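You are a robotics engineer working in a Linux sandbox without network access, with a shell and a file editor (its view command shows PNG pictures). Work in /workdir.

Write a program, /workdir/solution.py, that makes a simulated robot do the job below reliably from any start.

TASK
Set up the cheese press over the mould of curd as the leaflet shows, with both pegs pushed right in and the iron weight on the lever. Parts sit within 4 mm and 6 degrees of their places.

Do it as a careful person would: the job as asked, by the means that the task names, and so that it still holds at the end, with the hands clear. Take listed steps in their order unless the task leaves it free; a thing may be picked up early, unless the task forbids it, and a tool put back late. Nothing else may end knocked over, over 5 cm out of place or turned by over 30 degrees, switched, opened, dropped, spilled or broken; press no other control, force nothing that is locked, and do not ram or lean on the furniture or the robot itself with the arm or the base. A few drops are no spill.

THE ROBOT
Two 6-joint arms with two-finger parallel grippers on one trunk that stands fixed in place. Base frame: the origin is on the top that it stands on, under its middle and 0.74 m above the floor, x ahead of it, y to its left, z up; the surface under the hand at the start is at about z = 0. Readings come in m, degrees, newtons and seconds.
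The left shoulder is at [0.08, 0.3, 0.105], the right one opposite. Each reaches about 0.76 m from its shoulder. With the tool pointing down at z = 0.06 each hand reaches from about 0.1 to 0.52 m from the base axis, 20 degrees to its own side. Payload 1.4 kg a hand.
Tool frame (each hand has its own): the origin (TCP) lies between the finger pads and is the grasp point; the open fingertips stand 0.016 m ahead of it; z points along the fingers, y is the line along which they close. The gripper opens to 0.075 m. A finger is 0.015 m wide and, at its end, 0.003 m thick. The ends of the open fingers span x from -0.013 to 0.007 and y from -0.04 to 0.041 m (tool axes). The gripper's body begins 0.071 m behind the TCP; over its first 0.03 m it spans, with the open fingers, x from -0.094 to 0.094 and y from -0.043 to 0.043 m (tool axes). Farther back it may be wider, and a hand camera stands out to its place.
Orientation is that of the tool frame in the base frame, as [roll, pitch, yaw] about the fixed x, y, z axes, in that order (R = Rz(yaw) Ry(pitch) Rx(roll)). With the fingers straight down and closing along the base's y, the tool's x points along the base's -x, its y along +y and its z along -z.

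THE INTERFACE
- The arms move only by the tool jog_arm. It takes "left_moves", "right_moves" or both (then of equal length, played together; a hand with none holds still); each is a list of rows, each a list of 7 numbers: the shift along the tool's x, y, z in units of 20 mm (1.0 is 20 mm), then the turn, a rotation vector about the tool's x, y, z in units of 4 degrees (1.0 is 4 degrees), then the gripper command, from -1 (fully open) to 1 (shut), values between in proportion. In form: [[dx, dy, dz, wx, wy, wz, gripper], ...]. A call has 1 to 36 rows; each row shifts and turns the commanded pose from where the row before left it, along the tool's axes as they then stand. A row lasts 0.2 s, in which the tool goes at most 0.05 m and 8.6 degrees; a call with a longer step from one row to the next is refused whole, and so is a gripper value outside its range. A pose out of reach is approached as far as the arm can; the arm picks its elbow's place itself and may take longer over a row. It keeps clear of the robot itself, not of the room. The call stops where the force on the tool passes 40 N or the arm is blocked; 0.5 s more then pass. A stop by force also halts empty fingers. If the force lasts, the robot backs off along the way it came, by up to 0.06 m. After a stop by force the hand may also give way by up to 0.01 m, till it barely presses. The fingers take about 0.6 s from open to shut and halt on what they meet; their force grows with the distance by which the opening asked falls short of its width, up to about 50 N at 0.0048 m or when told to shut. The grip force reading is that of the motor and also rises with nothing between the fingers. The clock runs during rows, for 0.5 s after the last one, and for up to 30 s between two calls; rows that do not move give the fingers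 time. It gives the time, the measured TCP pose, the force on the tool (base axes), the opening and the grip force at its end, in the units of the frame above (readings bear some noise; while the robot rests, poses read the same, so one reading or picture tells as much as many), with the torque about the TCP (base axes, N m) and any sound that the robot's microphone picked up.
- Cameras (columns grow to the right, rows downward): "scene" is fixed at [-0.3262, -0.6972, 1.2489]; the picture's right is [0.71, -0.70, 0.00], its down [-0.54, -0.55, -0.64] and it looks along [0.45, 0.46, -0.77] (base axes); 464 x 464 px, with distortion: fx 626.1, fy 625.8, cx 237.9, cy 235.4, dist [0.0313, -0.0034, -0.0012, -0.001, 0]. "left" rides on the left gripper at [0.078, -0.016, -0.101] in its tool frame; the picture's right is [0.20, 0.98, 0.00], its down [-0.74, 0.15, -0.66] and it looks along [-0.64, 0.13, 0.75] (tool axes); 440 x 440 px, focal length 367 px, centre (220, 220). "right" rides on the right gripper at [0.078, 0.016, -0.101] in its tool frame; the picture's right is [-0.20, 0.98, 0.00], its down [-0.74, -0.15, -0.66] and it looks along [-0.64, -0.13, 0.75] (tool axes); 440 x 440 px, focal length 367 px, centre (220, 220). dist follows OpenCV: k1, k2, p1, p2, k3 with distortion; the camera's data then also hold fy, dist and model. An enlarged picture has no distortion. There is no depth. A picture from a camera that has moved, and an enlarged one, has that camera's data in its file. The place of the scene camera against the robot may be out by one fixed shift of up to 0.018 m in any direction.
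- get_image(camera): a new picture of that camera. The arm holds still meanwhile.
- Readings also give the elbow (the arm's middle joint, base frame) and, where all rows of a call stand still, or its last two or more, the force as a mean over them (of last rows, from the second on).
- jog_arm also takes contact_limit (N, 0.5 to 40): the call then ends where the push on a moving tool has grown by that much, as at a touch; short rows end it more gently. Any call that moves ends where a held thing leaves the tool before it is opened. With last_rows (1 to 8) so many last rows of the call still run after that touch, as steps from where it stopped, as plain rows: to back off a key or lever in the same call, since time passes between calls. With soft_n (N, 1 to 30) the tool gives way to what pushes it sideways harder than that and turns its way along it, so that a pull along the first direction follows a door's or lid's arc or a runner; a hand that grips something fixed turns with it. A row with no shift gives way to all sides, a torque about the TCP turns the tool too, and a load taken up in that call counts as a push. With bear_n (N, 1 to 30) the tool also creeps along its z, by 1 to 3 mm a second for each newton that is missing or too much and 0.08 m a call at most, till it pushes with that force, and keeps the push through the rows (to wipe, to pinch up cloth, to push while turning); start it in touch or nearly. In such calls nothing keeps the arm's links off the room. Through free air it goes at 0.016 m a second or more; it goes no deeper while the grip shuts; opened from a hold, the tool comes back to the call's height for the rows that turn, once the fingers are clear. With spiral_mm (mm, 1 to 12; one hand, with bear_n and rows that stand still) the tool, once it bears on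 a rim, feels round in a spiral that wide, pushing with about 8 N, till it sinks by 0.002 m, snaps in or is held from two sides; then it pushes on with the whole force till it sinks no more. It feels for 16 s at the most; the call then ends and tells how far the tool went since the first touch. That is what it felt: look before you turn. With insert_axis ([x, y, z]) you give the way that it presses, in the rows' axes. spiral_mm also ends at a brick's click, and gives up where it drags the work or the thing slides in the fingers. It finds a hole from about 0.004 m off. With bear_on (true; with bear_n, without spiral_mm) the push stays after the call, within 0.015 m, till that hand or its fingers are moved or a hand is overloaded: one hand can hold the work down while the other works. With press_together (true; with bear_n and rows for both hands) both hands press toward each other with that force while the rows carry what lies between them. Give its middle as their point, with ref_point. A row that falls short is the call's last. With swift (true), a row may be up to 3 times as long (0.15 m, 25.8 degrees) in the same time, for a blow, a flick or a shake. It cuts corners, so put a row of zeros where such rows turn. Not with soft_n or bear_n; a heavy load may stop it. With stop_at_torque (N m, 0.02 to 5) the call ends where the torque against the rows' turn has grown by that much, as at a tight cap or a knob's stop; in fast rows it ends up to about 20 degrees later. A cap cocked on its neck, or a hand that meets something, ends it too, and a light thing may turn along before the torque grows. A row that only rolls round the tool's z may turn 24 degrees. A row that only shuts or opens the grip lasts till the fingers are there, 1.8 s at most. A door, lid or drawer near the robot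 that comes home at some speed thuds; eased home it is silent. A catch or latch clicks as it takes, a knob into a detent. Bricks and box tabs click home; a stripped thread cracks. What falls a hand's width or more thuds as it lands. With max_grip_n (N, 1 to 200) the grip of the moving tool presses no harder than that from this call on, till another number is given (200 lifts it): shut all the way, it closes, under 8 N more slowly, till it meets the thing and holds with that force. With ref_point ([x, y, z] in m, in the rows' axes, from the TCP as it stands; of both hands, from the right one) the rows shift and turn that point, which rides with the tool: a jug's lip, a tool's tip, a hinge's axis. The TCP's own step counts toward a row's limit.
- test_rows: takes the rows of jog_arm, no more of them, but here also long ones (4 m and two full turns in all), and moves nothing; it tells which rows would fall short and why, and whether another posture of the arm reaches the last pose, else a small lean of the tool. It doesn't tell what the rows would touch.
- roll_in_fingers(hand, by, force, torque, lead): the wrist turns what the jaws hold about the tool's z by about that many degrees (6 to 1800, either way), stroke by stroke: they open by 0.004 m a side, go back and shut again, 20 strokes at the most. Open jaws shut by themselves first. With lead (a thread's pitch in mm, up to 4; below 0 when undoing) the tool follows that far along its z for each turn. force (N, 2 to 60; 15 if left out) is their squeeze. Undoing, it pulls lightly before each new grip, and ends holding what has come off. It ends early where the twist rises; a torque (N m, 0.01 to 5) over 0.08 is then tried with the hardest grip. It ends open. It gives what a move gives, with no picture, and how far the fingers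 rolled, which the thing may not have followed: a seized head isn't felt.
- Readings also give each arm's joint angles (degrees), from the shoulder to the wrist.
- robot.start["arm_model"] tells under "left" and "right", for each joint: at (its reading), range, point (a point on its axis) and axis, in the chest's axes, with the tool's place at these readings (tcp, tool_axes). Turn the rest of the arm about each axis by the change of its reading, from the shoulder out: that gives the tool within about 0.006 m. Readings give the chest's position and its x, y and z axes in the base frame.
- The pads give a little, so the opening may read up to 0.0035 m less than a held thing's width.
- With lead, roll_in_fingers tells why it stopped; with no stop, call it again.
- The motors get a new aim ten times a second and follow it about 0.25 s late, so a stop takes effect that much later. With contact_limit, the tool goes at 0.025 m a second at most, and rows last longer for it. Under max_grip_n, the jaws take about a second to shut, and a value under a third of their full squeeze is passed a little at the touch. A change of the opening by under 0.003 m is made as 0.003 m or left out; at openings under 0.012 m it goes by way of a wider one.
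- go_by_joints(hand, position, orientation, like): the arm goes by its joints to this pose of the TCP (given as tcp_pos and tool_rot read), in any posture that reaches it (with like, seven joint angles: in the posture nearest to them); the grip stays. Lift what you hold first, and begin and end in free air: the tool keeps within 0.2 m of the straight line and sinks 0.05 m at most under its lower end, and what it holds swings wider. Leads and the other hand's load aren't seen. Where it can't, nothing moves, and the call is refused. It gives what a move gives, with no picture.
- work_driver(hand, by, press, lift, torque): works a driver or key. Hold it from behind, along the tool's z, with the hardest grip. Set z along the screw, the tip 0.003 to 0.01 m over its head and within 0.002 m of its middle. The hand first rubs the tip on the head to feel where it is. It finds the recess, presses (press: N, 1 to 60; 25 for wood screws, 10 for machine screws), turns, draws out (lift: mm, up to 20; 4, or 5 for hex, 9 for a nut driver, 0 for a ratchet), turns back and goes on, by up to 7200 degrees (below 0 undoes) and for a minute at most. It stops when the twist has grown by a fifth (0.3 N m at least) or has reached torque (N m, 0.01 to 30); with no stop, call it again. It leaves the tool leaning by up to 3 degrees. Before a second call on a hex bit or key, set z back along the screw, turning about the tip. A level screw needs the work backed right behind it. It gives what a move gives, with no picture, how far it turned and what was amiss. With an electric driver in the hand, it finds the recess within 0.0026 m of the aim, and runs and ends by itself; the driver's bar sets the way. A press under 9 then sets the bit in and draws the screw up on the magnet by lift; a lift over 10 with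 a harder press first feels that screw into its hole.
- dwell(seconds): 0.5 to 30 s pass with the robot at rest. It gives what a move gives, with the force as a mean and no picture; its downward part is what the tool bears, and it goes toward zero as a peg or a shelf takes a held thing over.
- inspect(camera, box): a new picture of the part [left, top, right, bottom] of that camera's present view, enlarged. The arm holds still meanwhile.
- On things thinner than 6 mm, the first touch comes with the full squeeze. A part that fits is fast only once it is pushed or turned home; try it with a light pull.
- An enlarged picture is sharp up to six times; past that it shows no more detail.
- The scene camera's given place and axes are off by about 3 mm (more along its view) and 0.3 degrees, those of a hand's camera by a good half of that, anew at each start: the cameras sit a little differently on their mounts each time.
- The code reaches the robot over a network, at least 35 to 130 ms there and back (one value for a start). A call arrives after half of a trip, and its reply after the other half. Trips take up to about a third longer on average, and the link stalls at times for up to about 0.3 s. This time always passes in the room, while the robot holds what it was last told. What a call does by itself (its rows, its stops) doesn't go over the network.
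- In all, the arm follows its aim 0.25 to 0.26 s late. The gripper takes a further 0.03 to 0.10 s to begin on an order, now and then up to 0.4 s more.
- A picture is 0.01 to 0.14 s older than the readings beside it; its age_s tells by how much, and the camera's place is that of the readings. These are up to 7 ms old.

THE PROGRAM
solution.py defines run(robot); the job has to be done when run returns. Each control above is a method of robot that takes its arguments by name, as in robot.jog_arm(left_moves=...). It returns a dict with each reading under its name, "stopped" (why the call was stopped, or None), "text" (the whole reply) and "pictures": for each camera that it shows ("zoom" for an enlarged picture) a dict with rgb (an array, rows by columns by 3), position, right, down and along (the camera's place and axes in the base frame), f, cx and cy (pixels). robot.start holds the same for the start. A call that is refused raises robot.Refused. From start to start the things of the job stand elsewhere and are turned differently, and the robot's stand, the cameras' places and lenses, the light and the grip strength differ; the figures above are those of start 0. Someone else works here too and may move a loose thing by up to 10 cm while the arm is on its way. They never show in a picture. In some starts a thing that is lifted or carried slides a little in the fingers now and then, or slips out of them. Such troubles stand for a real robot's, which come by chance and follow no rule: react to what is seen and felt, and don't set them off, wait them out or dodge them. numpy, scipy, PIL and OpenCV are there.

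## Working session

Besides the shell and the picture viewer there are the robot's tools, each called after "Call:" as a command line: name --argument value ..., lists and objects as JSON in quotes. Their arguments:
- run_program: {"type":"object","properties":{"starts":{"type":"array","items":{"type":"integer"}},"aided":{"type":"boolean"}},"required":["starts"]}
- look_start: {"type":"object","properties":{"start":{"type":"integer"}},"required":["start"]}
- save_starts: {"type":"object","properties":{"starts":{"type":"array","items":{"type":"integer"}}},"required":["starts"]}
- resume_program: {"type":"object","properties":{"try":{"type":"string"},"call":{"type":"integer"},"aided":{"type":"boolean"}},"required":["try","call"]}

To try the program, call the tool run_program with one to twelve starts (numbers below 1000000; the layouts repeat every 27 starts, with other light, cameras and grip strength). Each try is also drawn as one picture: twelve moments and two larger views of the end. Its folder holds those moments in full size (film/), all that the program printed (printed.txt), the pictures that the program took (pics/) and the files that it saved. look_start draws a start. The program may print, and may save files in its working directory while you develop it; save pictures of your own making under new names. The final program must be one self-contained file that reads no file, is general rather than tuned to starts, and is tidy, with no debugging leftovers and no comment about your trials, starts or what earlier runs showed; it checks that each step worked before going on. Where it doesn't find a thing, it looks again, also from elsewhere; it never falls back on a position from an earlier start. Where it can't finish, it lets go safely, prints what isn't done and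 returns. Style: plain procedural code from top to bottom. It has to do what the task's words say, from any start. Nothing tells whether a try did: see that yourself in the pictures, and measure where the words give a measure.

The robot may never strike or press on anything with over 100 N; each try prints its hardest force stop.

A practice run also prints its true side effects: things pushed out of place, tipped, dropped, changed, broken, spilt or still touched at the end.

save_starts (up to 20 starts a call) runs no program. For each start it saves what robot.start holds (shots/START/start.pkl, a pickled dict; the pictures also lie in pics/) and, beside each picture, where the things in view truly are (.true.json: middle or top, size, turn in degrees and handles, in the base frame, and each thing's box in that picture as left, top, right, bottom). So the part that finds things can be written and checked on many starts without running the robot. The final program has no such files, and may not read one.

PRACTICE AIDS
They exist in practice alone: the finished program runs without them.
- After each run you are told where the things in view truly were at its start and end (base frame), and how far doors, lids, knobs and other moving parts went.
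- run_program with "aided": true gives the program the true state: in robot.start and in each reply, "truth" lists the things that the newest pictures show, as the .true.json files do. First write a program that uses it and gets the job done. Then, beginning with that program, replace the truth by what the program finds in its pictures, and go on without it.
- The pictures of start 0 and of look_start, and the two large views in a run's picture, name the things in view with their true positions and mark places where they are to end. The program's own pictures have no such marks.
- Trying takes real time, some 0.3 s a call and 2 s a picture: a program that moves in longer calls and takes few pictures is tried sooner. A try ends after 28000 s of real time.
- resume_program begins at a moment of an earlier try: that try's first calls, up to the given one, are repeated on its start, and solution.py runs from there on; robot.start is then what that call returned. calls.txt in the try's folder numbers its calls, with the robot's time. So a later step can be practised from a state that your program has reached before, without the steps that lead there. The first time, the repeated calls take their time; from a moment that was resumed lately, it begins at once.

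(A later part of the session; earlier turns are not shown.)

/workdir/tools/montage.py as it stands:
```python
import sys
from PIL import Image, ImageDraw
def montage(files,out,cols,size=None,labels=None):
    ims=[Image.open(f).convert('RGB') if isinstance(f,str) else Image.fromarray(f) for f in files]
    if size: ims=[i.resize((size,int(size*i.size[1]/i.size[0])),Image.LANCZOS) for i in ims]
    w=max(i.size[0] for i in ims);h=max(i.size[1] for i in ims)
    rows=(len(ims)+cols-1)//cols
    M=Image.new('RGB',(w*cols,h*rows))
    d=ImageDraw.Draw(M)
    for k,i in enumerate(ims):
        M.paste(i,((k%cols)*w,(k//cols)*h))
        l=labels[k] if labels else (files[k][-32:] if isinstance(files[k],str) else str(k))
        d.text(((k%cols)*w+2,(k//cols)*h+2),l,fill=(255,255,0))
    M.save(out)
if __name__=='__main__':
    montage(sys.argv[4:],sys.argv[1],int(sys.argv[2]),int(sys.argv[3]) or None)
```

View /workdir/v/a.png

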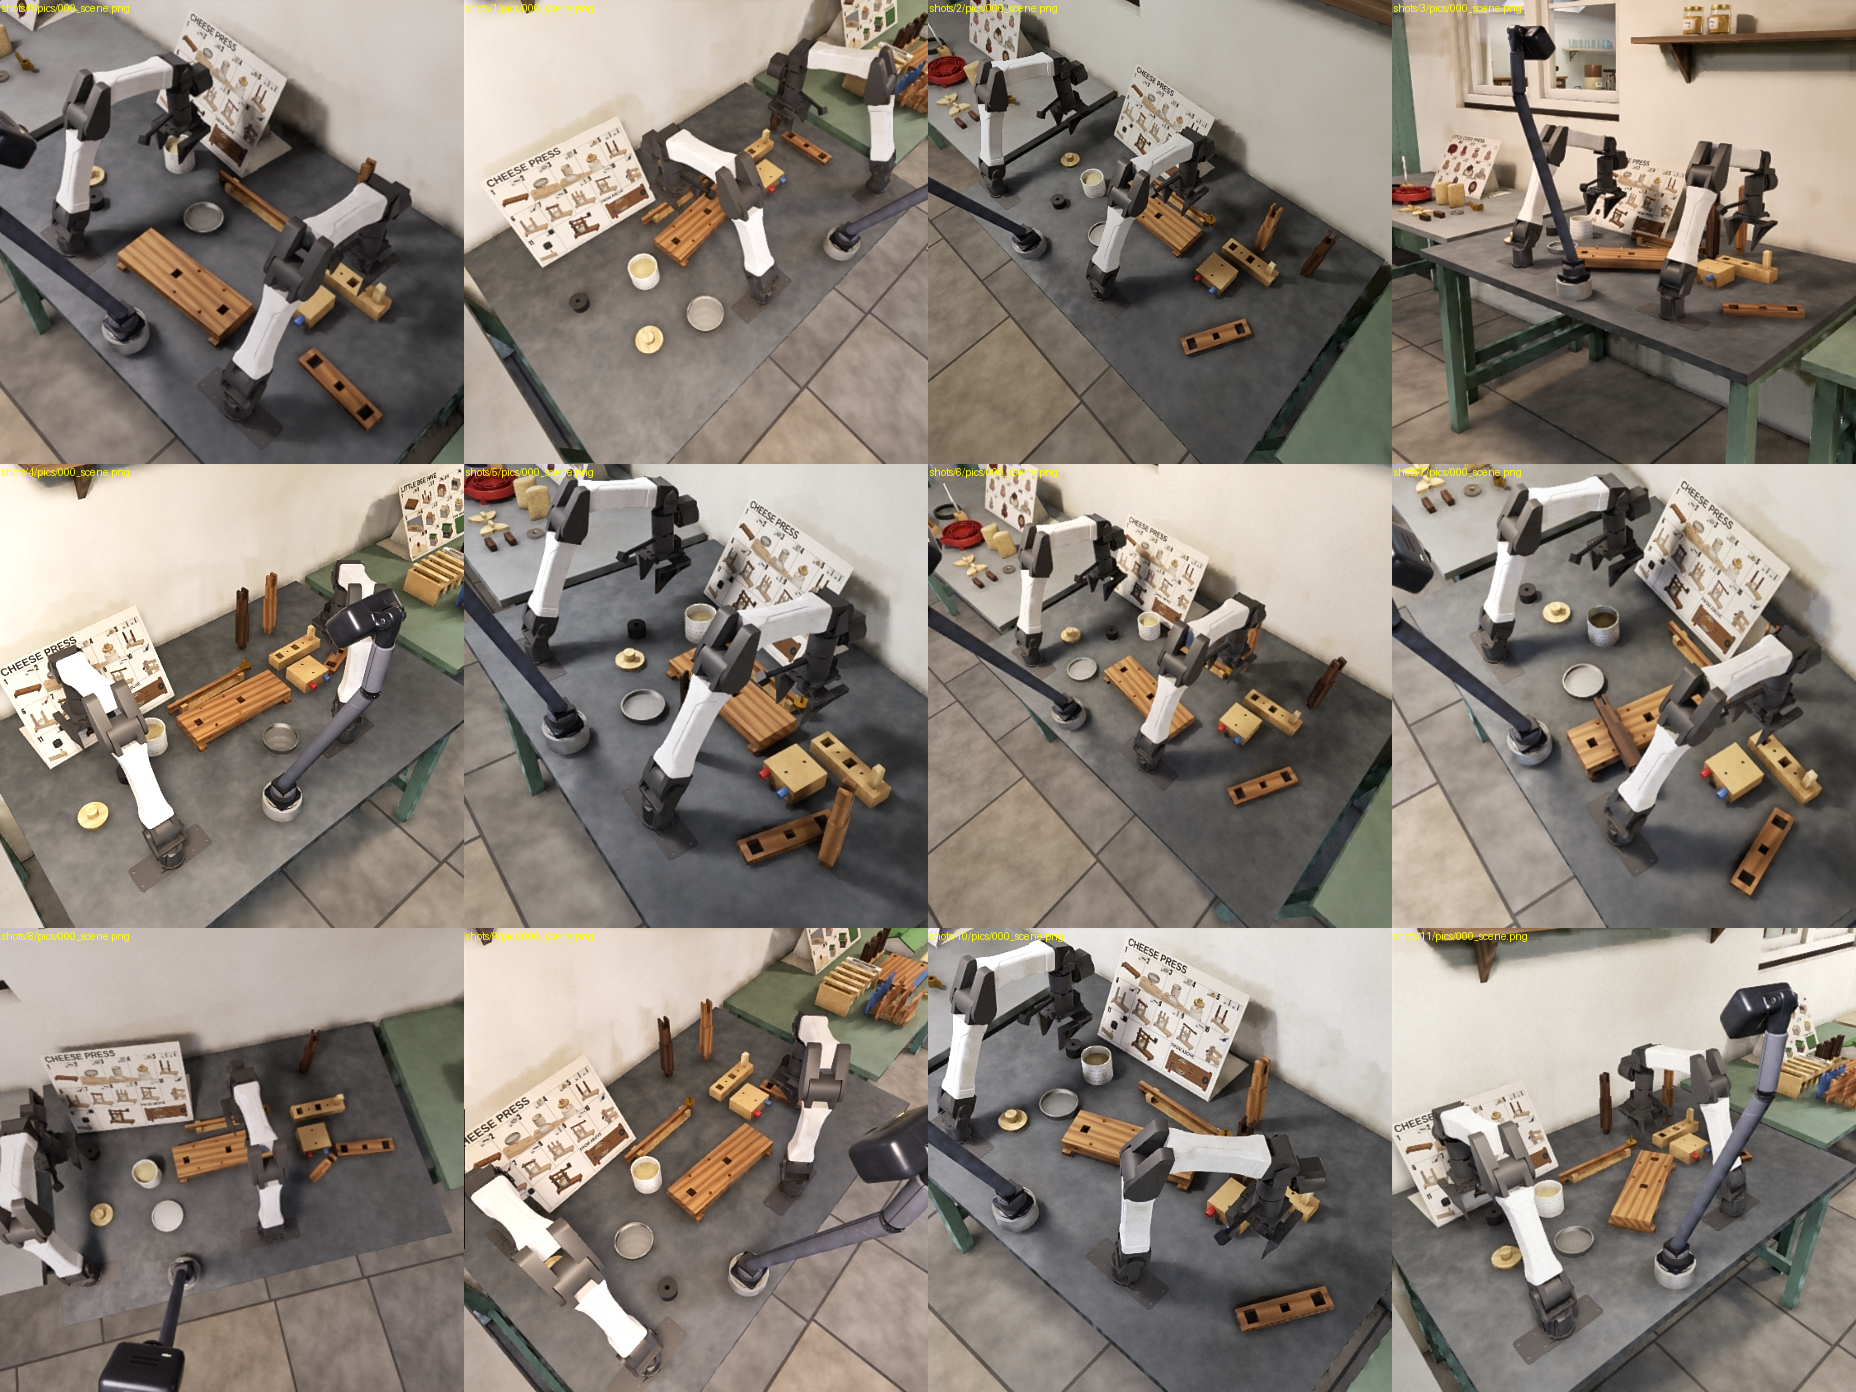

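```bash
cd /workdir; python3 tools/montage.py v/a.png 4 0 $(for i in $(seq 12 27); do echo shots/$i/pics/000_scene.png; done)
python3 - <<'E'
import json
T={}
for s in range(30):
    for c in ['scene','left','right']:
        d=json.load(open(f'shots/{s}/pics/000_{c}.true.json'))
        for t in d['things']:
            T.setdefault(t['name'],{})[s]=t
for n in ['cheese press base','plain post','drilled post','guide rail','press lever']:
    print(n)
    for s,t in T[n].items():
        if s>=14: print('  ',s,t['centre'],t['yaw'],t['tilt'])
print(list(T))
for s in range(30):
    print(s,json.load(open(f'shots/{s}/pics/000_scene.json')))
E
cat > solution.py <<'E'
import numpy as np
from PIL import Image
def run(robot):
    r=robot.inspect(camera='scene',box=[170,0,330,160])
    print(r['text'])
    print({k:v for k,v in r['pictures']['zoom'].items() if k!='rgb'}, r['pictures']['zoom']['rgb'].shape)
    for b in ([180,10,260,90],[240,30,320,110],[170,60,250,140],[240,90,320,170]):
        r=robot.inspect(camera='scene',box=b)
    print(robot.start.get('truth'))
E
```

```text
cheese press base
   14 [0.314, -0.283, 0.027] -92.0 0
   15 [0.372, -0.218, 0.027] -90.0 0
   16 [0.36, 0.149, 0.027] -94.0 0
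   17 [0.277, 0.104, 0.027] -1.0 0
   18 [0.372, -0.057, 0.027] -92.0 0
   19 [0.368, 0.041, 0.027] -92.0 0
   20 [0.351, -0.038, 0.027] -89.0 0
   21 [0.317, -0.071, 0.027] 87.0 0
   22 [0.304, 0.287, 0.027] -91.0 0
   23 [0.353, -0.21, 0.027] -85.0 0
   24 [0.303, -0.195, 0.027] 59.0 0
   25 [0.372, -0.178, 0.027] -94.0 0
   26 [0.346, -0.173, 0.027] -81.0 0
   27 [0.175, 0.005, 0.027] 93.0 0
   28 [0.365, 0.253, 0.027] -84.0 0
   29 [0.372, -0.225, 0.027] -88.0 0
plain post
   14 [0.554, -0.494, 0.119] 62.0 0
   15 [0.544, -0.517, 0.119] -27.0 0
   16 [0.6, 0.073, 0.119] -60.0 0
   17 [0.175, -0.131, 0.119] -20.0 0
   18 [0.656, -0.228, 0.119] -65.0 0
   19 [0.613, -0.022, 0.119] -115.0 0
   20 [0.543, -0.265, 0.119] -162.0 0
   21 [0.125, -0.2, 0.119] -175.0 0
   22 [0.577, 0.034, 0.119] 58.0 0
   23 [0.201, -0.603, 0.119] 110.0 0
   24 [0.551, -0.267, 0.119] -92.0 0
   25 [0.163, -0.329, 0.119] -109.0 0
   26 [0.548, -0.571, 0.119] 171.0 0
   27 [0.618, -0.163, 0.119] -82.0 0
   28 [0.547, 0.251, 0.119] -22.0 0
   29 [0.529, -0.572, 0.119] -179.0 0
drilled post
   14 [0.171, -0.232, 0.119] -134.0 0
   15 [0.198, -0.378, 0.119] 170.0 0
   16 [0.567, -0.25, 0.119] -90.0 0
   17 [0.179, 0.002, 0.119] -83.0 0
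   18 [0.634, -0.323, 0.119] 4.0 0
   19 [0.478, -0.427, 0.119] 123.0 0
   20 [0.401, -0.561, 0.119] -56.0 0
   21 [0.171, -0.467, 0.119] -13.0 0
   22 [0.226, 0.042, 0.119] -50.0 0
   23 [0.589, -0.333, 0.119] 29.0 0
   24 [0.355, -0.648, 0.119] -98.0 0
   25 [0.349, -0.66, 0.119] -110.0 0
   26 [0.623, -0.208, 0.119] -36.0 0
   27 [0.54, -0.214, 0.119] -86.0 0
   28 [0.504, -0.262, 0.119] 136.0 0
   29 [0.555, -0.734, 0.119] 8.0 0
guide rail
   14 [0.245, -0.657, 0.008] -27.0 0
   15 [0.289, -0.688, 0.008] 42.0 0
   16 [0.148, 0.024, 0.008] 133.0 0
   17 [0.273, -0.343, 0.008] -40.0 0
   18 [0.249, -0.554, 0.008] -168.0 0
   19 [0.267, -0.376, 0.008] -41.0 0
   20 [0.223, -0.505, 0.008] 80.0 0
   21 [0.314, -0.55, 0.008] -163.0 0
   22 [0.169, -0.11, 0.008] 142.0 0
   23 [0.146, -0.438, 0.008] 90.0 0
   24 [0.164, -0.586, 0.008] -110.0 0
   25 [0.151, -0.477, 0.008] -168.0 0
   26 [0.162, -0.595, 0.008] 134.0 0
   27 [0.239, -0.422, 0.008] 85.0 0
   28 [0.348, -0.268, 0.008] 0.0 0
   29 [0.193, -0.656, 0.008] 151.0 0
press lever
   14 [0.438, -0.25, 0.038] -90.0 0
   15 [0.488, -0.25, 0.038] -90.0 0
   16 [0.488, 0.15, 0.038] -90.0 0
   17 [0.488, 0.15, 0.038] -90.0 0
   18 [0.488, -0.05, 0.038] -90.0 0
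   19 [0.488, 0.05, 0.038] -90.0 0
   20 [0.488, -0.05, 0.038] -90.0 0
   21 [0.556, -0.159, 0.026] 83.0 2
   22 [0.488, 0.25, 0.038] -90.0 0
   23 [0.488, -0.25, 0.038] -90.0 0
   24 [0.488, -0.15, 0.038] -90.0 0
   25 [0.488, -0.15, 0.038] -90.0 0
   26 [0.488, -0.15, 0.038] -90.0 0
   27 [0.488, 0.05, 0.038] -90.0 0
   28 [0.488, 0.25, 0.038] -90.0 0
   29 [0.488, -0.25, 0.038] -90.0 0
['cheese press base', 'whey dish', 'cheese mould', 'round follower', 'plain post', 'guide rail', 'square ram', 'press lever', 'iron weight', 'short peg', 'leaflet', 'drilled post', 'long peg', 'comb frame']
0 {'position': [-0.3262, -0.6972, 1.2489], 'right': [0.7128, -0.7013, 0.0], 'down': [-0.5393, -0.5481, -0.6394], 'along': [0.4484, 0.4558, -0.7689], 'f': 626.1, 'cx': 237.9, 'cy': 235.4, 'fy': 625.8, 'dist': [0.0313, -0.0034, -0.0012, -0.001, 0], 'model': 'radial', 'age_s': 0.041}
1 {'position': [-0.1311, 0.712, 0.9962], 'right': [-0.6872, -0.7264, 0.0], 'down': [-0.6161, 0.5829, -0.5297], 'along': [0.3848, -0.364, -0.8482], 'f': 360.6, 'cx': 237.9, 'cy': 235.4, 'fy': 360.4, 'dist': [0.0313, -0.0034, -0.0012, -0.001, 0], 'model': 'radial', 'age_s': 0.105}
2 {'position': [-0.109, -0.7598, 1.0236], 'right': [0.6919, -0.722, 0.0], 'down': [-0.6084, -0.5831, -0.5384], 'along': [0.3887, 0.3725, -0.8427], 'f': 346.3, 'cx': 237.9, 'cy': 235.4, 'fy': 346.1, 'dist': [0.0313, -0.0034, -0.0012, -0.001, 0], 'model': 'radial', 'age_s': 0.092}
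3 {'position': [-1.0618, -1.1312, 0.6241], 'right': [0.6583, -0.7527, 0.0], 'down': [-0.2099, -0.1836, -0.9603], 'along': [0.7229, 0.6322, -0.2789], 'f': 590.8, 'cx': 237.9, 'cy': 235.4, 'fy': 590.5, 'dist': [0.0313, -0.0034, -0.0012, -0.001, 0], 'model': 'radial', 'age_s': 0.099}
4 {'position': [-0.4687, 0.5293, 1.1162], 'right': [-0.6304, -0.7763, 0.0], 'down': [-0.5622, 0.4566, -0.6895], 'along': [0.5353, -0.4347, -0.7243], 'f': 494.2, 'cx': 237.9, 'cy': 235.4, 'fy': 493.9, 'dist': [0.0313, -0.0034, -0.0012, -0.001, 0], 'model': 'radial', 'age_s': 0.094}
5 {'position': [-0.2707, -0.9476, 1.0393], 'right': [0.8297, -0.5583, 0.0], 'down': [-0.3892, -0.5785, -0.7169], 'along': [0.4002, 0.5948, -0.6972], 'f': 613.6, 'cx': 237.9, 'cy': 235.4, 'fy': 613.2, 'dist': [0.0313, -0.0034, -0.0012, -0.001, 0], 'model': 'radial', 'age_s': 0.052}
6 {'position': [-0.1975, -0.631, 0.9526], 'right': [0.6825, -0.7309, 0.0], 'down': [-0.6041, -0.5642, -0.5628], 'along': [0.4113, 0.3841, -0.8266], 'f': 333.9, 'cx': 237.9, 'cy': 235.4, 'fy': 333.7, 'dist': [0.0313, -0.0034, -0.0012, -0.001, 0], 'model': 'radial', 'age_s': 0.07}
7 {'position': [-0.1936, -0.724, 1.2645], 'right': [0.8285, -0.56, 0.0], 'down': [-0.4661, -0.6897, -0.5541], 'along': [0.3103, 0.4591, -0.8324], 'f': 602.8, 'cx': 237.9, 'cy': 235.4, 'fy': 602.4, 'dist': [0.0313, -0.0034, -0.0012, -0.001, 0], 'model': 'radial', 'age_s': 0.036}
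8 {'position': [0.0007, -0.1683, 1.1879], 'right': [-0.2195, -0.9756, 0.0], 'down': [-0.9385, 0.2111, -0.2732], 'along': [0.2666, -0.06, -0.962], 'f': 346.0, 'cx': 237.9, 'cy': 235.4, 'fy': 345.8, 'dist': [0.0313, -0.0034, -0.0012, -0.001, 0], 'model': 'radial', 'age_s': 0.105}
9 {'position': [-0.1121, 0.3274, 0.989], 'right': [-0.7691, -0.6392, 0.0], 'down': [-0.5309, 0.6388, -0.5569], 'along': [0.356, -0.4283, -0.8306], 'f': 387.2, 'cx': 237.9, 'cy': 235.4, 'fy': 387.0, 'dist': [0.0313, -0.0034, -0.0012, -0.001, 0], 'model': 'radial', 'age_s': 0.08}
10 {'position': [-0.362, -0.7836, 1.2188], 'right': [0.6643, -0.7475, 0.0], 'down': [-0.5937, -0.5276, -0.6076], 'along': [0.4542, 0.4036, -0.7943], 'f': 608.1, 'cx': 237.9, 'cy': 235.4, 'fy': 607.8, 'dist': [0.0313, -0.0034, -0.0012, -0.001, 0], 'model': 'radial', 'age_s': 0.134}
11 {'position': [-0.5189, 0.6065, 0.8665], 'right': [-0.6583, -0.7528, 0.0], 'down': [-0.4266, 0.3731, -0.8239], 'along': [0.6202, -0.5423, -0.5667], 'f': 458.1, 'cx': 237.9, 'cy': 235.4, 'fy': 457.8, 'dist': [0.0313, -0.0034, -0.0012, -0.001, 0], 'model': 'radial', 'age_s': 0.029}
12 {'position': [-0.1844, 1.0663, 1.0688], 'right': [-0.8797, -0.4756, 0.0], 'down': [-0.3238, 0.599, -0.7324], 'along': [0.3483, -0.6442, -0.6809], 'f': 495.2, 'cx': 237.9, 'cy': 235.4, 'fy': 494.9, 'dist': [0.0313, -0.0034, -0.0012, -0.001, 0], 'model': 'radial', 'age_s': 0.024}
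13 {'position': [-0.3671, 2.0497, 1.3677], 'right': [-0.9413, -0.3376, 0.0], 'down': [-0.187, 0.5214, -0.8326], 'along': [0.2811, -0.7837, -0.5539], 'f': 626.1, 'cx': 237.9, 'cy': 235.4, 'fy': 625.8, 'dist': [0.0313, -0.0034, -0.0012, -0.001, 0], 'model': 'radial', 'age_s': 0.031}
14 {'position': [-0.1586, 0.1941, 0.9869], 'right': [-0.7408, -0.6717, 0.0], 'down': [-0.5539, 0.6109, -0.5657], 'along': [0.38, -0.4191, -0.8246], 'f': 400.0, 'cx': 237.9, 'cy': 235.4, 'fy': 399.8, 'dist': [0.0313, -0.0034, -0.0012, -0.001, 0], 'model': 'radial', 'age_s': 0.113}
15 {'position': [-0.2473, 0.317, 0.8614], 'right': [-0.6257, -0.78, 0.0], 'down': [-0.5595, 0.4488, -0.6968], 'along': [0.5435, -0.436, -0.7172], 'f': 456.4, 'cx': 237.9, 'cy': 235.4, 'fy': 456.2, 'dist': [0.0313, -0.0034, -0.0012, -0.001, 0], 'model': 'radial', 'age_s': 0.104}
16 {'position': [-0.018, 0.8646, 1.2647], 'right': [-0.9138, -0.4063, 0.0], 'down': [-0.3371, 0.7583, -0.558], 'along': [0.2267, -0.5098, -0.8299], 'f': 544.9, 'cx': 237.9, 'cy': 235.4, 'fy': 544.6, 'dist': [0.0313, -0.0034, -0.0012, -0.001, 0], 'model': 'radial', 'age_s': 0.09}
17 {'position': [-0.057, 0.101, 1.1436], 'right': [0.0076, -1.0, 0.0], 'down': [-0.9501, -0.0072, -0.3118], 'along': [0.3118, 0.0024, -0.9501], 'f': 337.8, 'cx': 237.9, 'cy': 235.4, 'fy': 337.6, 'dist': [0.0313, -0.0034, -0.0012, -0.001, 0], 'model': 'radial', 'age_s': 0.018}
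18 {'position': [0.074, -0.0809, 1.1784], 'right': [-0.0034, -1.0, 0.0], 'down': [-0.9787, 0.0033, -0.2052], 'along': [0.2052, -0.0007, -0.9787], 'f': 335.6, 'cx': 237.9, 'cy': 235.4, 'fy': 335.4, 'dist': [0.0313, -0.0034, -0.0012, -0.001, 0], 'model': 'radial', 'age_s': 0.061}
19 {'position': [-0.5118, 1.042, 0.4511], 'right': [-0.7457, -0.6663, 0.0], 'down': [-0.1697, 0.1899, -0.967], 'along': [0.6444, -0.7211, -0.2546], 'f': 470.4, 'cx': 237.9, 'cy': 235.4, 'fy': 470.1, 'dist': [0.0313, -0.0034, -0.0012, -0.001, 0], 'model': 'radial', 'age_s': 0.11}
20 {'position': [-0.1036, 0.6582, 1.2382], 'right': [-0.8698, -0.4934, 0.0], 'down': [-0.3944, 0.6953, -0.6008], 'along': [0.2964, -0.5226, -0.7994], 'f': 515.7, 'cx': 237.9, 'cy': 235.4, 'fy': 515.4, 'dist': [0.0313, -0.0034, -0.0012, -0.001, 0], 'model': 'radial', 'age_s': 0.073}
21 {'position': [-0.2264, 0.5967, 1.2395], 'right': [-0.7532, -0.6578, 0.0], 'down': [-0.5351, 0.6127, -0.5816], 'along': [0.3826, -0.438, -0.8135], 'f': 495.1, 'cx': 237.9, 'cy': 235.4, 'fy': 494.8, 'dist': [0.0313, -0.0034, -0.0012, -0.001, 0], 'model': 'radial', 'age_s': 0.055}
22 {'position': [-0.4342, 0.8597, 1.1702], 'right': [-0.6672, -0.7449, 0.0], 'down': [-0.5807, 0.5201, -0.6264], 'along': [0.4666, -0.4179, -0.7795], 'f': 483.1, 'cx': 237.9, 'cy': 235.4, 'fy': 482.8, 'dist': [0.0313, -0.0034, -0.0012, -0.001, 0], 'model': 'radial', 'age_s': 0.113}
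23 {'position': [-0.4192, -1.3882, 1.2107], 'right': [0.8472, -0.5313, 0.0], 'down': [-0.328, -0.523, -0.7867], 'along': [0.418, 0.6665, -0.6173], 'f': 626.1, 'cx': 237.9, 'cy': 235.4, 'fy': 625.8, 'dist': [0.0313, -0.0034, -0.0012, -0.001, 0], 'model': 'radial', 'age_s': 0.108}
24 {'position': [-0.0748, -0.0206, 0.6262], 'right': [-0.2344, -0.9721, 0.0], 'down': [-0.7526, 0.1815, -0.6329], 'along': [0.6153, -0.1483, -0.7742], 'f': 191.9, 'cx': 237.9, 'cy': 235.4, 'fy': 191.8, 'dist': [0.0313, -0.0034, -0.0012, -0.001, 0], 'model': 'radial', 'age_s': 0.022}
25 {'position': [-0.2973, -0.7906, 1.31], 'right': [0.7392, -0.6735, 0.0], 'down': [-0.5497, -0.6033, -0.5777], 'along': [0.3891, 0.427, -0.8162], 'f': 520.9, 'cx': 237.9, 'cy': 235.4, 'fy': 520.6, 'dist': [0.0313, -0.0034, -0.0012, -0.001, 0], 'model': 'radial', 'age_s': 0.029}
26 {'position': [-0.1556, -0.9977, 1.1526], 'right': [0.8483, -0.5295, 0.0], 'down': [-0.4056, -0.6498, -0.6428], 'along': [0.3404, 0.5453, -0.766], 'f': 543.5, 'cx': 237.9, 'cy': 235.4, 'fy': 543.2, 'dist': [0.0313, -0.0034, -0.0012, -0.001, 0], 'model': 'radial', 'age_s': 0.08}
27 {'position': [0.0239, 0.1345, 1.2069], 'right': [-0.3319, -0.9433, 0.0], 'down': [-0.9213, 0.3241, -0.2148], 'along': [0.2026, -0.0713, -0.9767], 'f': 342.3, 'cx': 237.9, 'cy': 235.4, 'fy': 342.1, 'dist': [0.0313, -0.0034, -0.0012, -0.001, 0], 'model': 'radial', 'age_s': 0.09}
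28 {'position': [-0.0867, 0.9409, 1.3034], 'right': [-0.8417, -0.5399, 0.0], 'down': [-0.4541, 0.7079, -0.541], 'along': [0.2921, -0.4554, -0.841], 'f': 533.4, 'cx': 237.9, 'cy': 235.4, 'fy': 533.1, 'dist': [0.0313, -0.0034, -0.0012, -0.001, 0], 'model': 'radial', 'age_s': 0.09}
29 {'position': [-0.256, -0.6252, 1.0217], 'right': [0.5035, -0.864, 0.0], 'down': [-0.7222, -0.4209, -0.5489], 'along': [0.4742, 0.2764, -0.8359], 'f': 334.6, 'cx': 237.9, 'cy': 235.4, 'fy': 334.4, 'dist': [0.0313, -0.0034, -0.0012, -0.001, 0], 'model': 'radial', 'age_s': 0.041}
```

View /workdir/v/a.png

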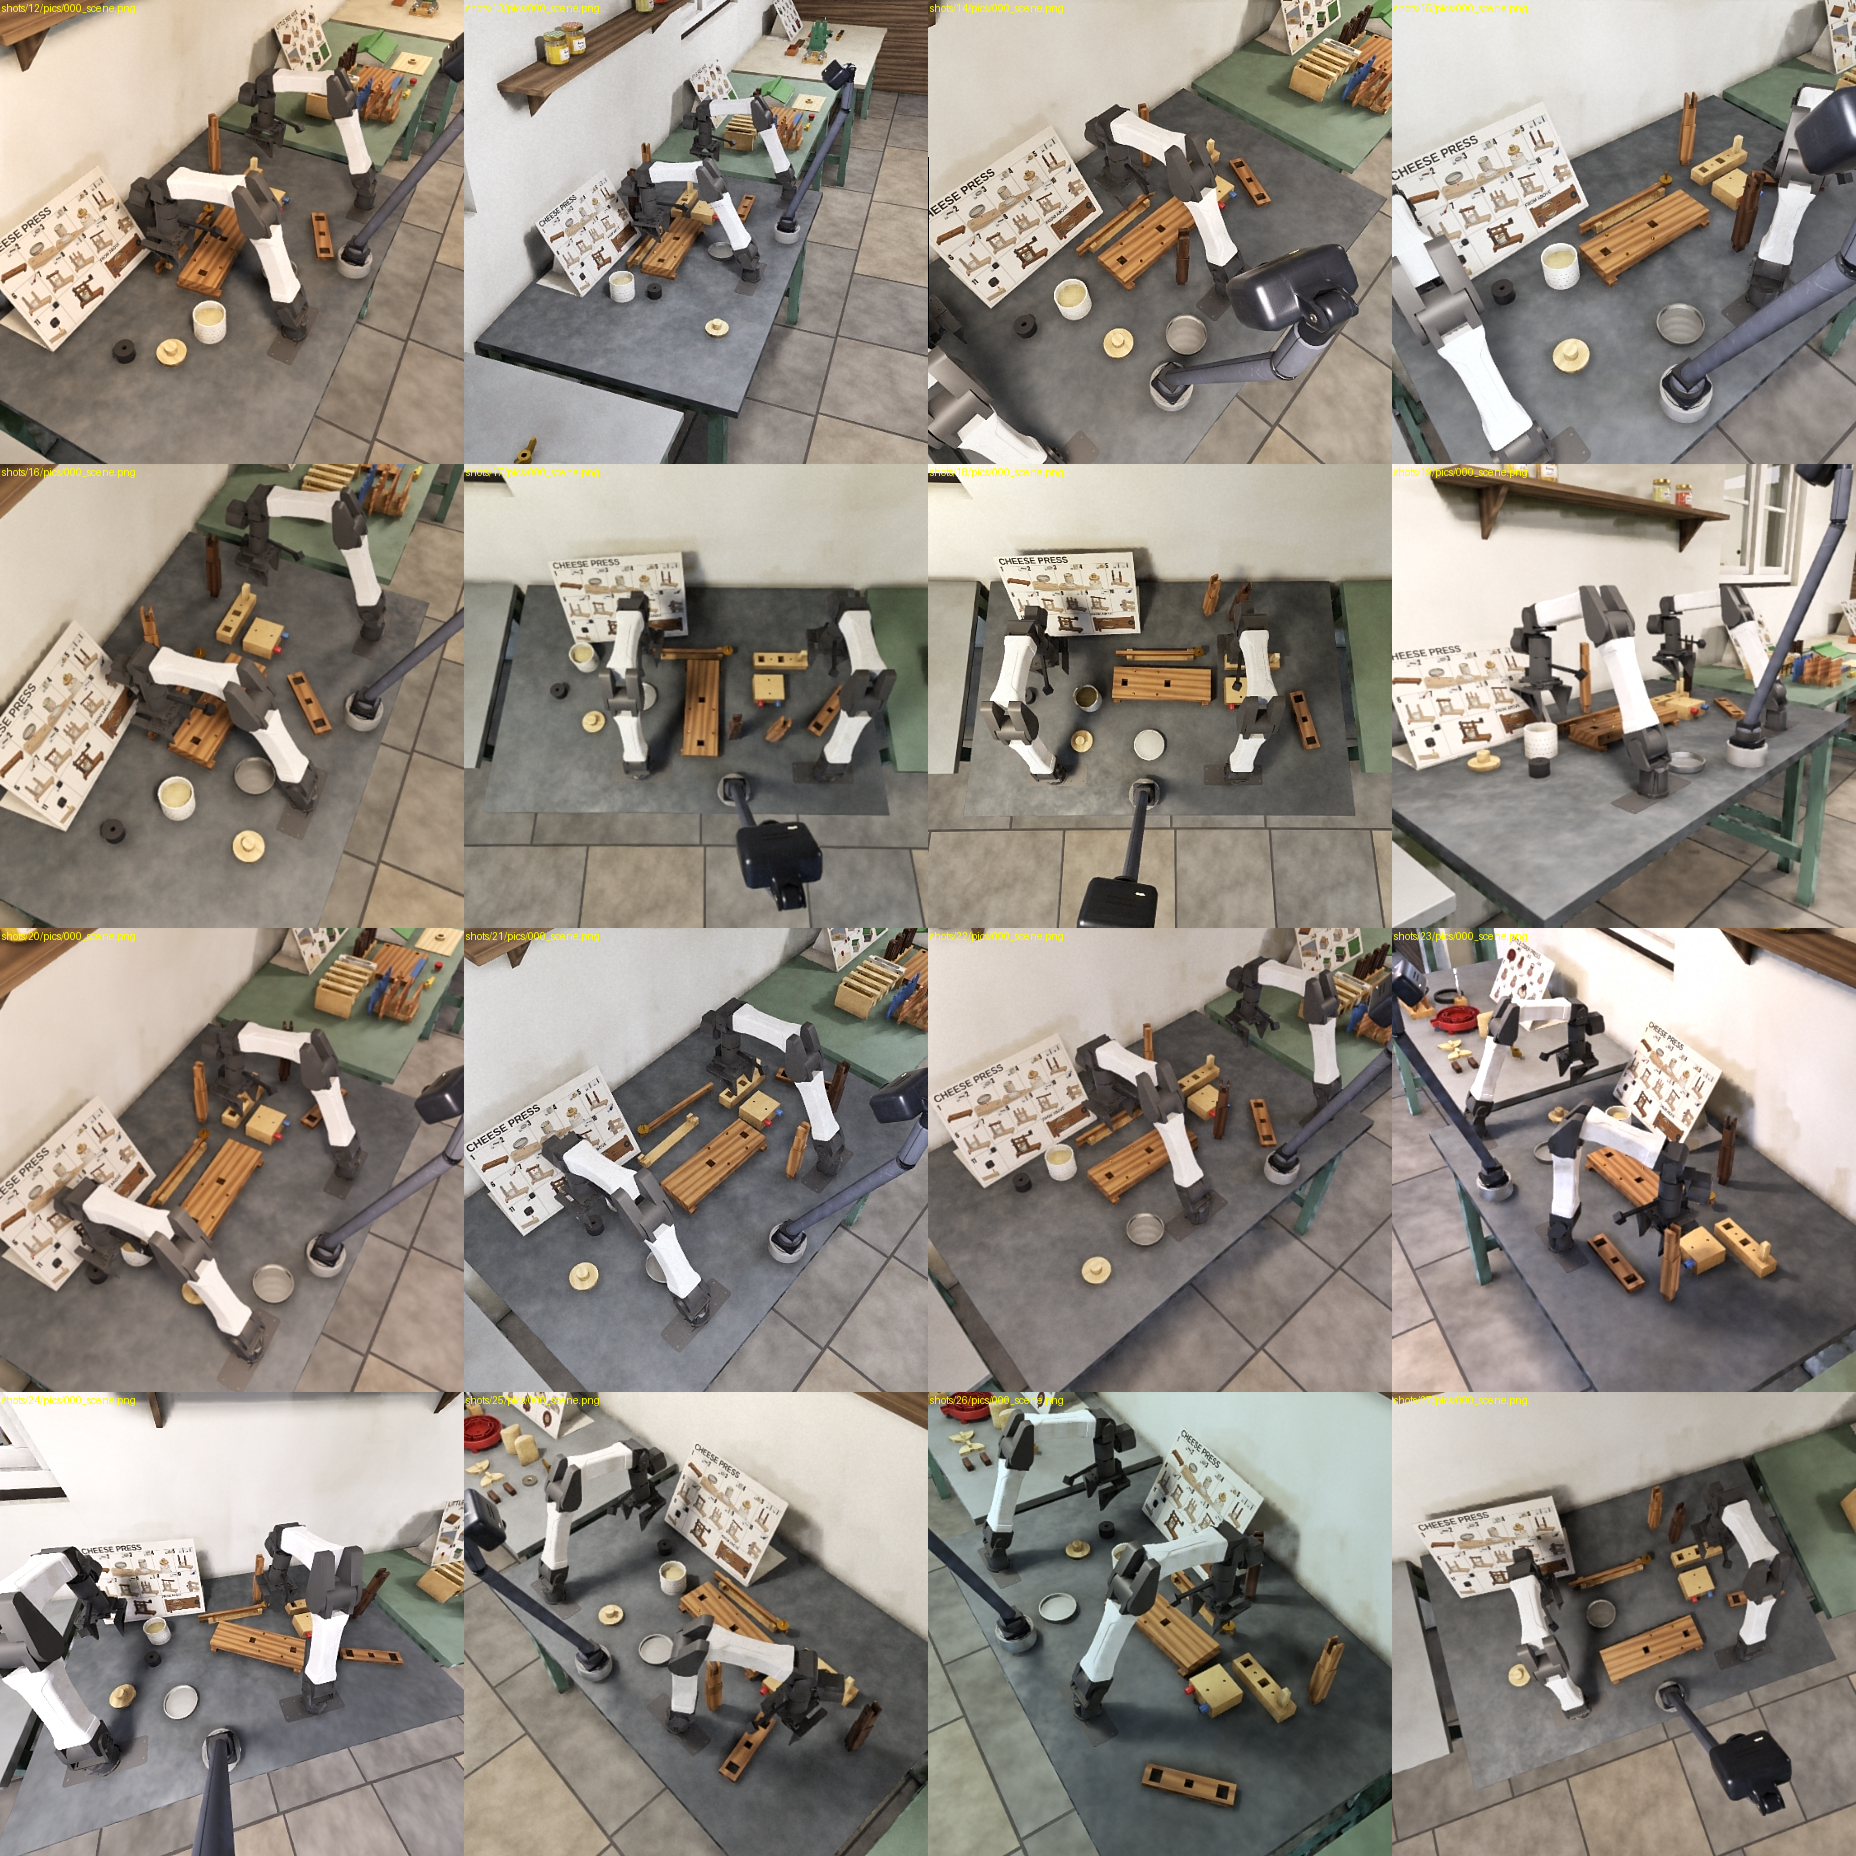

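Call:
run_program --starts '[10]' --aided true

```text
start 10: the program ran to its end; ended at 0 s after 5 calls; force stops 0; side effects: none; picture: runs/004_start10/film.png
truly, at the start (base frame, m): cheese press base middle [0.313, -0.081, 0.027], turned -69.0 degrees; whey dish middle [0.3, 0.182, 0.009], turned -86.0 degrees; cheese mould middle [0.457, 0.192, 0.036], turned -126.0 degrees; round follower middle [0.18, 0.23, 0.019], turned -73.0 degrees; drilled post middle [0.415, -0.337, 0.119], turned -172.0 degrees; plain post middle [0.589, -0.251, 0.119], turned -93.0 degrees; guide rail middle [0.217, -0.613, 0.008], turned 147.0 degrees; square ram middle [0.458, -0.5, 0.047], turned -90.0 degrees; press lever middle [0.488, -0.1, 0.038], turned -90.0 degrees; iron weight middle [0.475, 0.308, 0.017], turned -149.0 degrees; long peg middle [0.332, -0.35, 0.03], turned -90.0 degrees; short peg middle [0.311, -0.41, 0.031], turned -90.0 degrees; leaflet middle [0.672, 0.103, 0.133], turned -89.0 degrees
truly, at the end (base frame, m): cheese press base middle [0.313, -0.081, 0.027], turned -69.0 degrees; whey dish middle [0.3, 0.182, 0.009], turned -86.0 degrees; cheese mould middle [0.457, 0.192, 0.036], turned -126.0 degrees; round follower middle [0.18, 0.23, 0.019], turned -73.0 degrees; drilled post middle [0.415, -0.337, 0.119], turned -172.0 degrees; plain post middle [0.589, -0.251, 0.119], turned -93.0 degrees; guide rail middle [0.217, -0.613, 0.008], turned 147.0 degrees; square ram middle [0.458, -0.5, 0.047], turned -90.0 degrees; press lever middle [0.488, -0.1, 0.038], turned -90.0 degrees; iron weight middle [0.475, 0.308, 0.017], turned -149.0 degrees; long peg middle [0.332, -0.35, 0.03], turned -90.0 degrees; short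 peg middle [0.311, -0.41, 0.031], turned -90.0 degrees; leaflet middle [0.672, 0.103, 0.133], turned -89.0 degrees
2.90 times; it has an f, cx and cy of its own
{'position': array([-0.362 , -0.7836,  1.2188]), 'right': array([ 0.6643, -0.7475,  0.    ]), 'down': array([-0.5937, -0.5276, -0.6076]), 'along': array([ 0.4542,  0.4036, -0.7943]), 'f': 1765.4, 'cx': 196.8, 'cy': 681.1, 'age_s': 0.118} (464, 464, 3)
[{'name': 'cheese press base', 'centre': [0.313, -0.081, 0.027], 'size': [0.34, 0.132, 0.053], 'yaw': -69.0, 'tilt': 0, 'foot_top_z': [0.0, 0.053]}, {'name': 'whey dish', 'centre': [0.3, 0.182, 0.009], 'size': [0.104, 0.104, 0.018], 'yaw': -86.0, 'tilt': 0, 'foot_top_z': [0.0, 0.018]}, {'name': 'cheese mould', 'centre': [0.457, 0.192, 0.036], 'size': [0.083, 0.083, 0.072], 'yaw': -126.0, 'tilt': 0, 'foot_top_z': [0.0, 0.072]}, {'name': 'round follower', 'centre': [0.18, 0.23, 0.019], 'size': [0.073, 0.073, 0.038], 'yaw': -73.0, 'tilt': 0, 'foot_top_z': [0.0, 0.038]}, {'name': 'drilled post', 'centre': [0.415, -0.337, 0.119], 'size': [0.03, 0.036, 0.238], 'yaw': -172.0, 'tilt': 0, 'foot_top_z': [0.0, 0.238]}, {'name': 'plain post', 'centre': [0.589, -0.251, 0.119], 'size': [0.03, 0.036, 0.238], 'yaw': -93.0, 'tilt': 0, 'foot_top_z': [0.0, 0.238]}, {'name': 'guide rail', 'centre': [0.217, -0.613, 0.008], 'size': [0.204, 0.048, 0.016], 'yaw': 147.0, 'tilt': 0, 'foot_top_z': [0.0, 0.016]}, {'name': 'square ram', 'centre': [0.458, -0.5, 0.047], 'size': [0.018, 0.018, 0.086], 'yaw': -90.0, 'tilt': 0, 'foot_top_z': [0.004, 0.09]}, {'name': 'press lever', 'centre': [0.488, -0.1, 0.038], 'size': [0.313, 0.035, 0.063], 'yaw': -90.0, 'tilt': 0, 'foot_top_z': [0.006, 0.069]}, {'name': 'iron weight', 'centre': [0.475, 0.308, 0.017], 'size': [0.05, 0.05, 0.033], 'yaw': -149.0, 'tilt':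 0, 'foot_top_z': [0.0, 0.033]}, {'name': 'long peg', 'centre': [0.332, -0.35, 0.03], 'size': [0.018, 0.018, 0.104], 'yaw': -90.0, 'tilt': 90, 'foot_top_z': [0.021, 0.039]}, {'name': 'short peg', 'centre': [0.311, -0.41, 0.031], 'size': [0.018, 0.018, 0.062], 'yaw': -90.0, 'tilt': 93, 'foot_top_z': [0.02, 0.041]}, {'name': 'leaflet', 'centre': [0.672, 0.103, 0.133], 'size': [0.42, 0.193, 0.265], 'yaw': -89.0, 'tilt': 0, 'foot_top_z': [0.0, 0.265]}]
```

```bash
cd /workdir; ls -R runs/004_start10; cat runs/004_start10/calls.txt; python3 tools/montage.py v/a.png 3 620 runs/004_start10/pics/*zoom*.png
```

```text
runs/004_start10:
calls.txt
film
film.png
pics
printed.txt
solution.py

runs/004_start10/film:
00_0s.png
01_0s.png
02_0s.png
03_0s.png
04_0s.png
05_0s.png
06_0s.png
07_0s.png
08_0s.png
09_0s.png
10_0s.png
11_0s.png

runs/004_start10/pics:
000_left.json
000_left.png
000_right.json
000_right.png
000_scene.json
000_scene.png
001_zoom.json
001_zoom.png
002_zoom.json
002_zoom.png
003_zoom.json
003_zoom.png
004_zoom.json
004_zoom.png
005_zoom.json
005_zoom.png
1 0.1 s inspect
2 0.1 s inspect
3 0.2 s inspect
4 0.2 s inspect
5 0.3 s inspect
```

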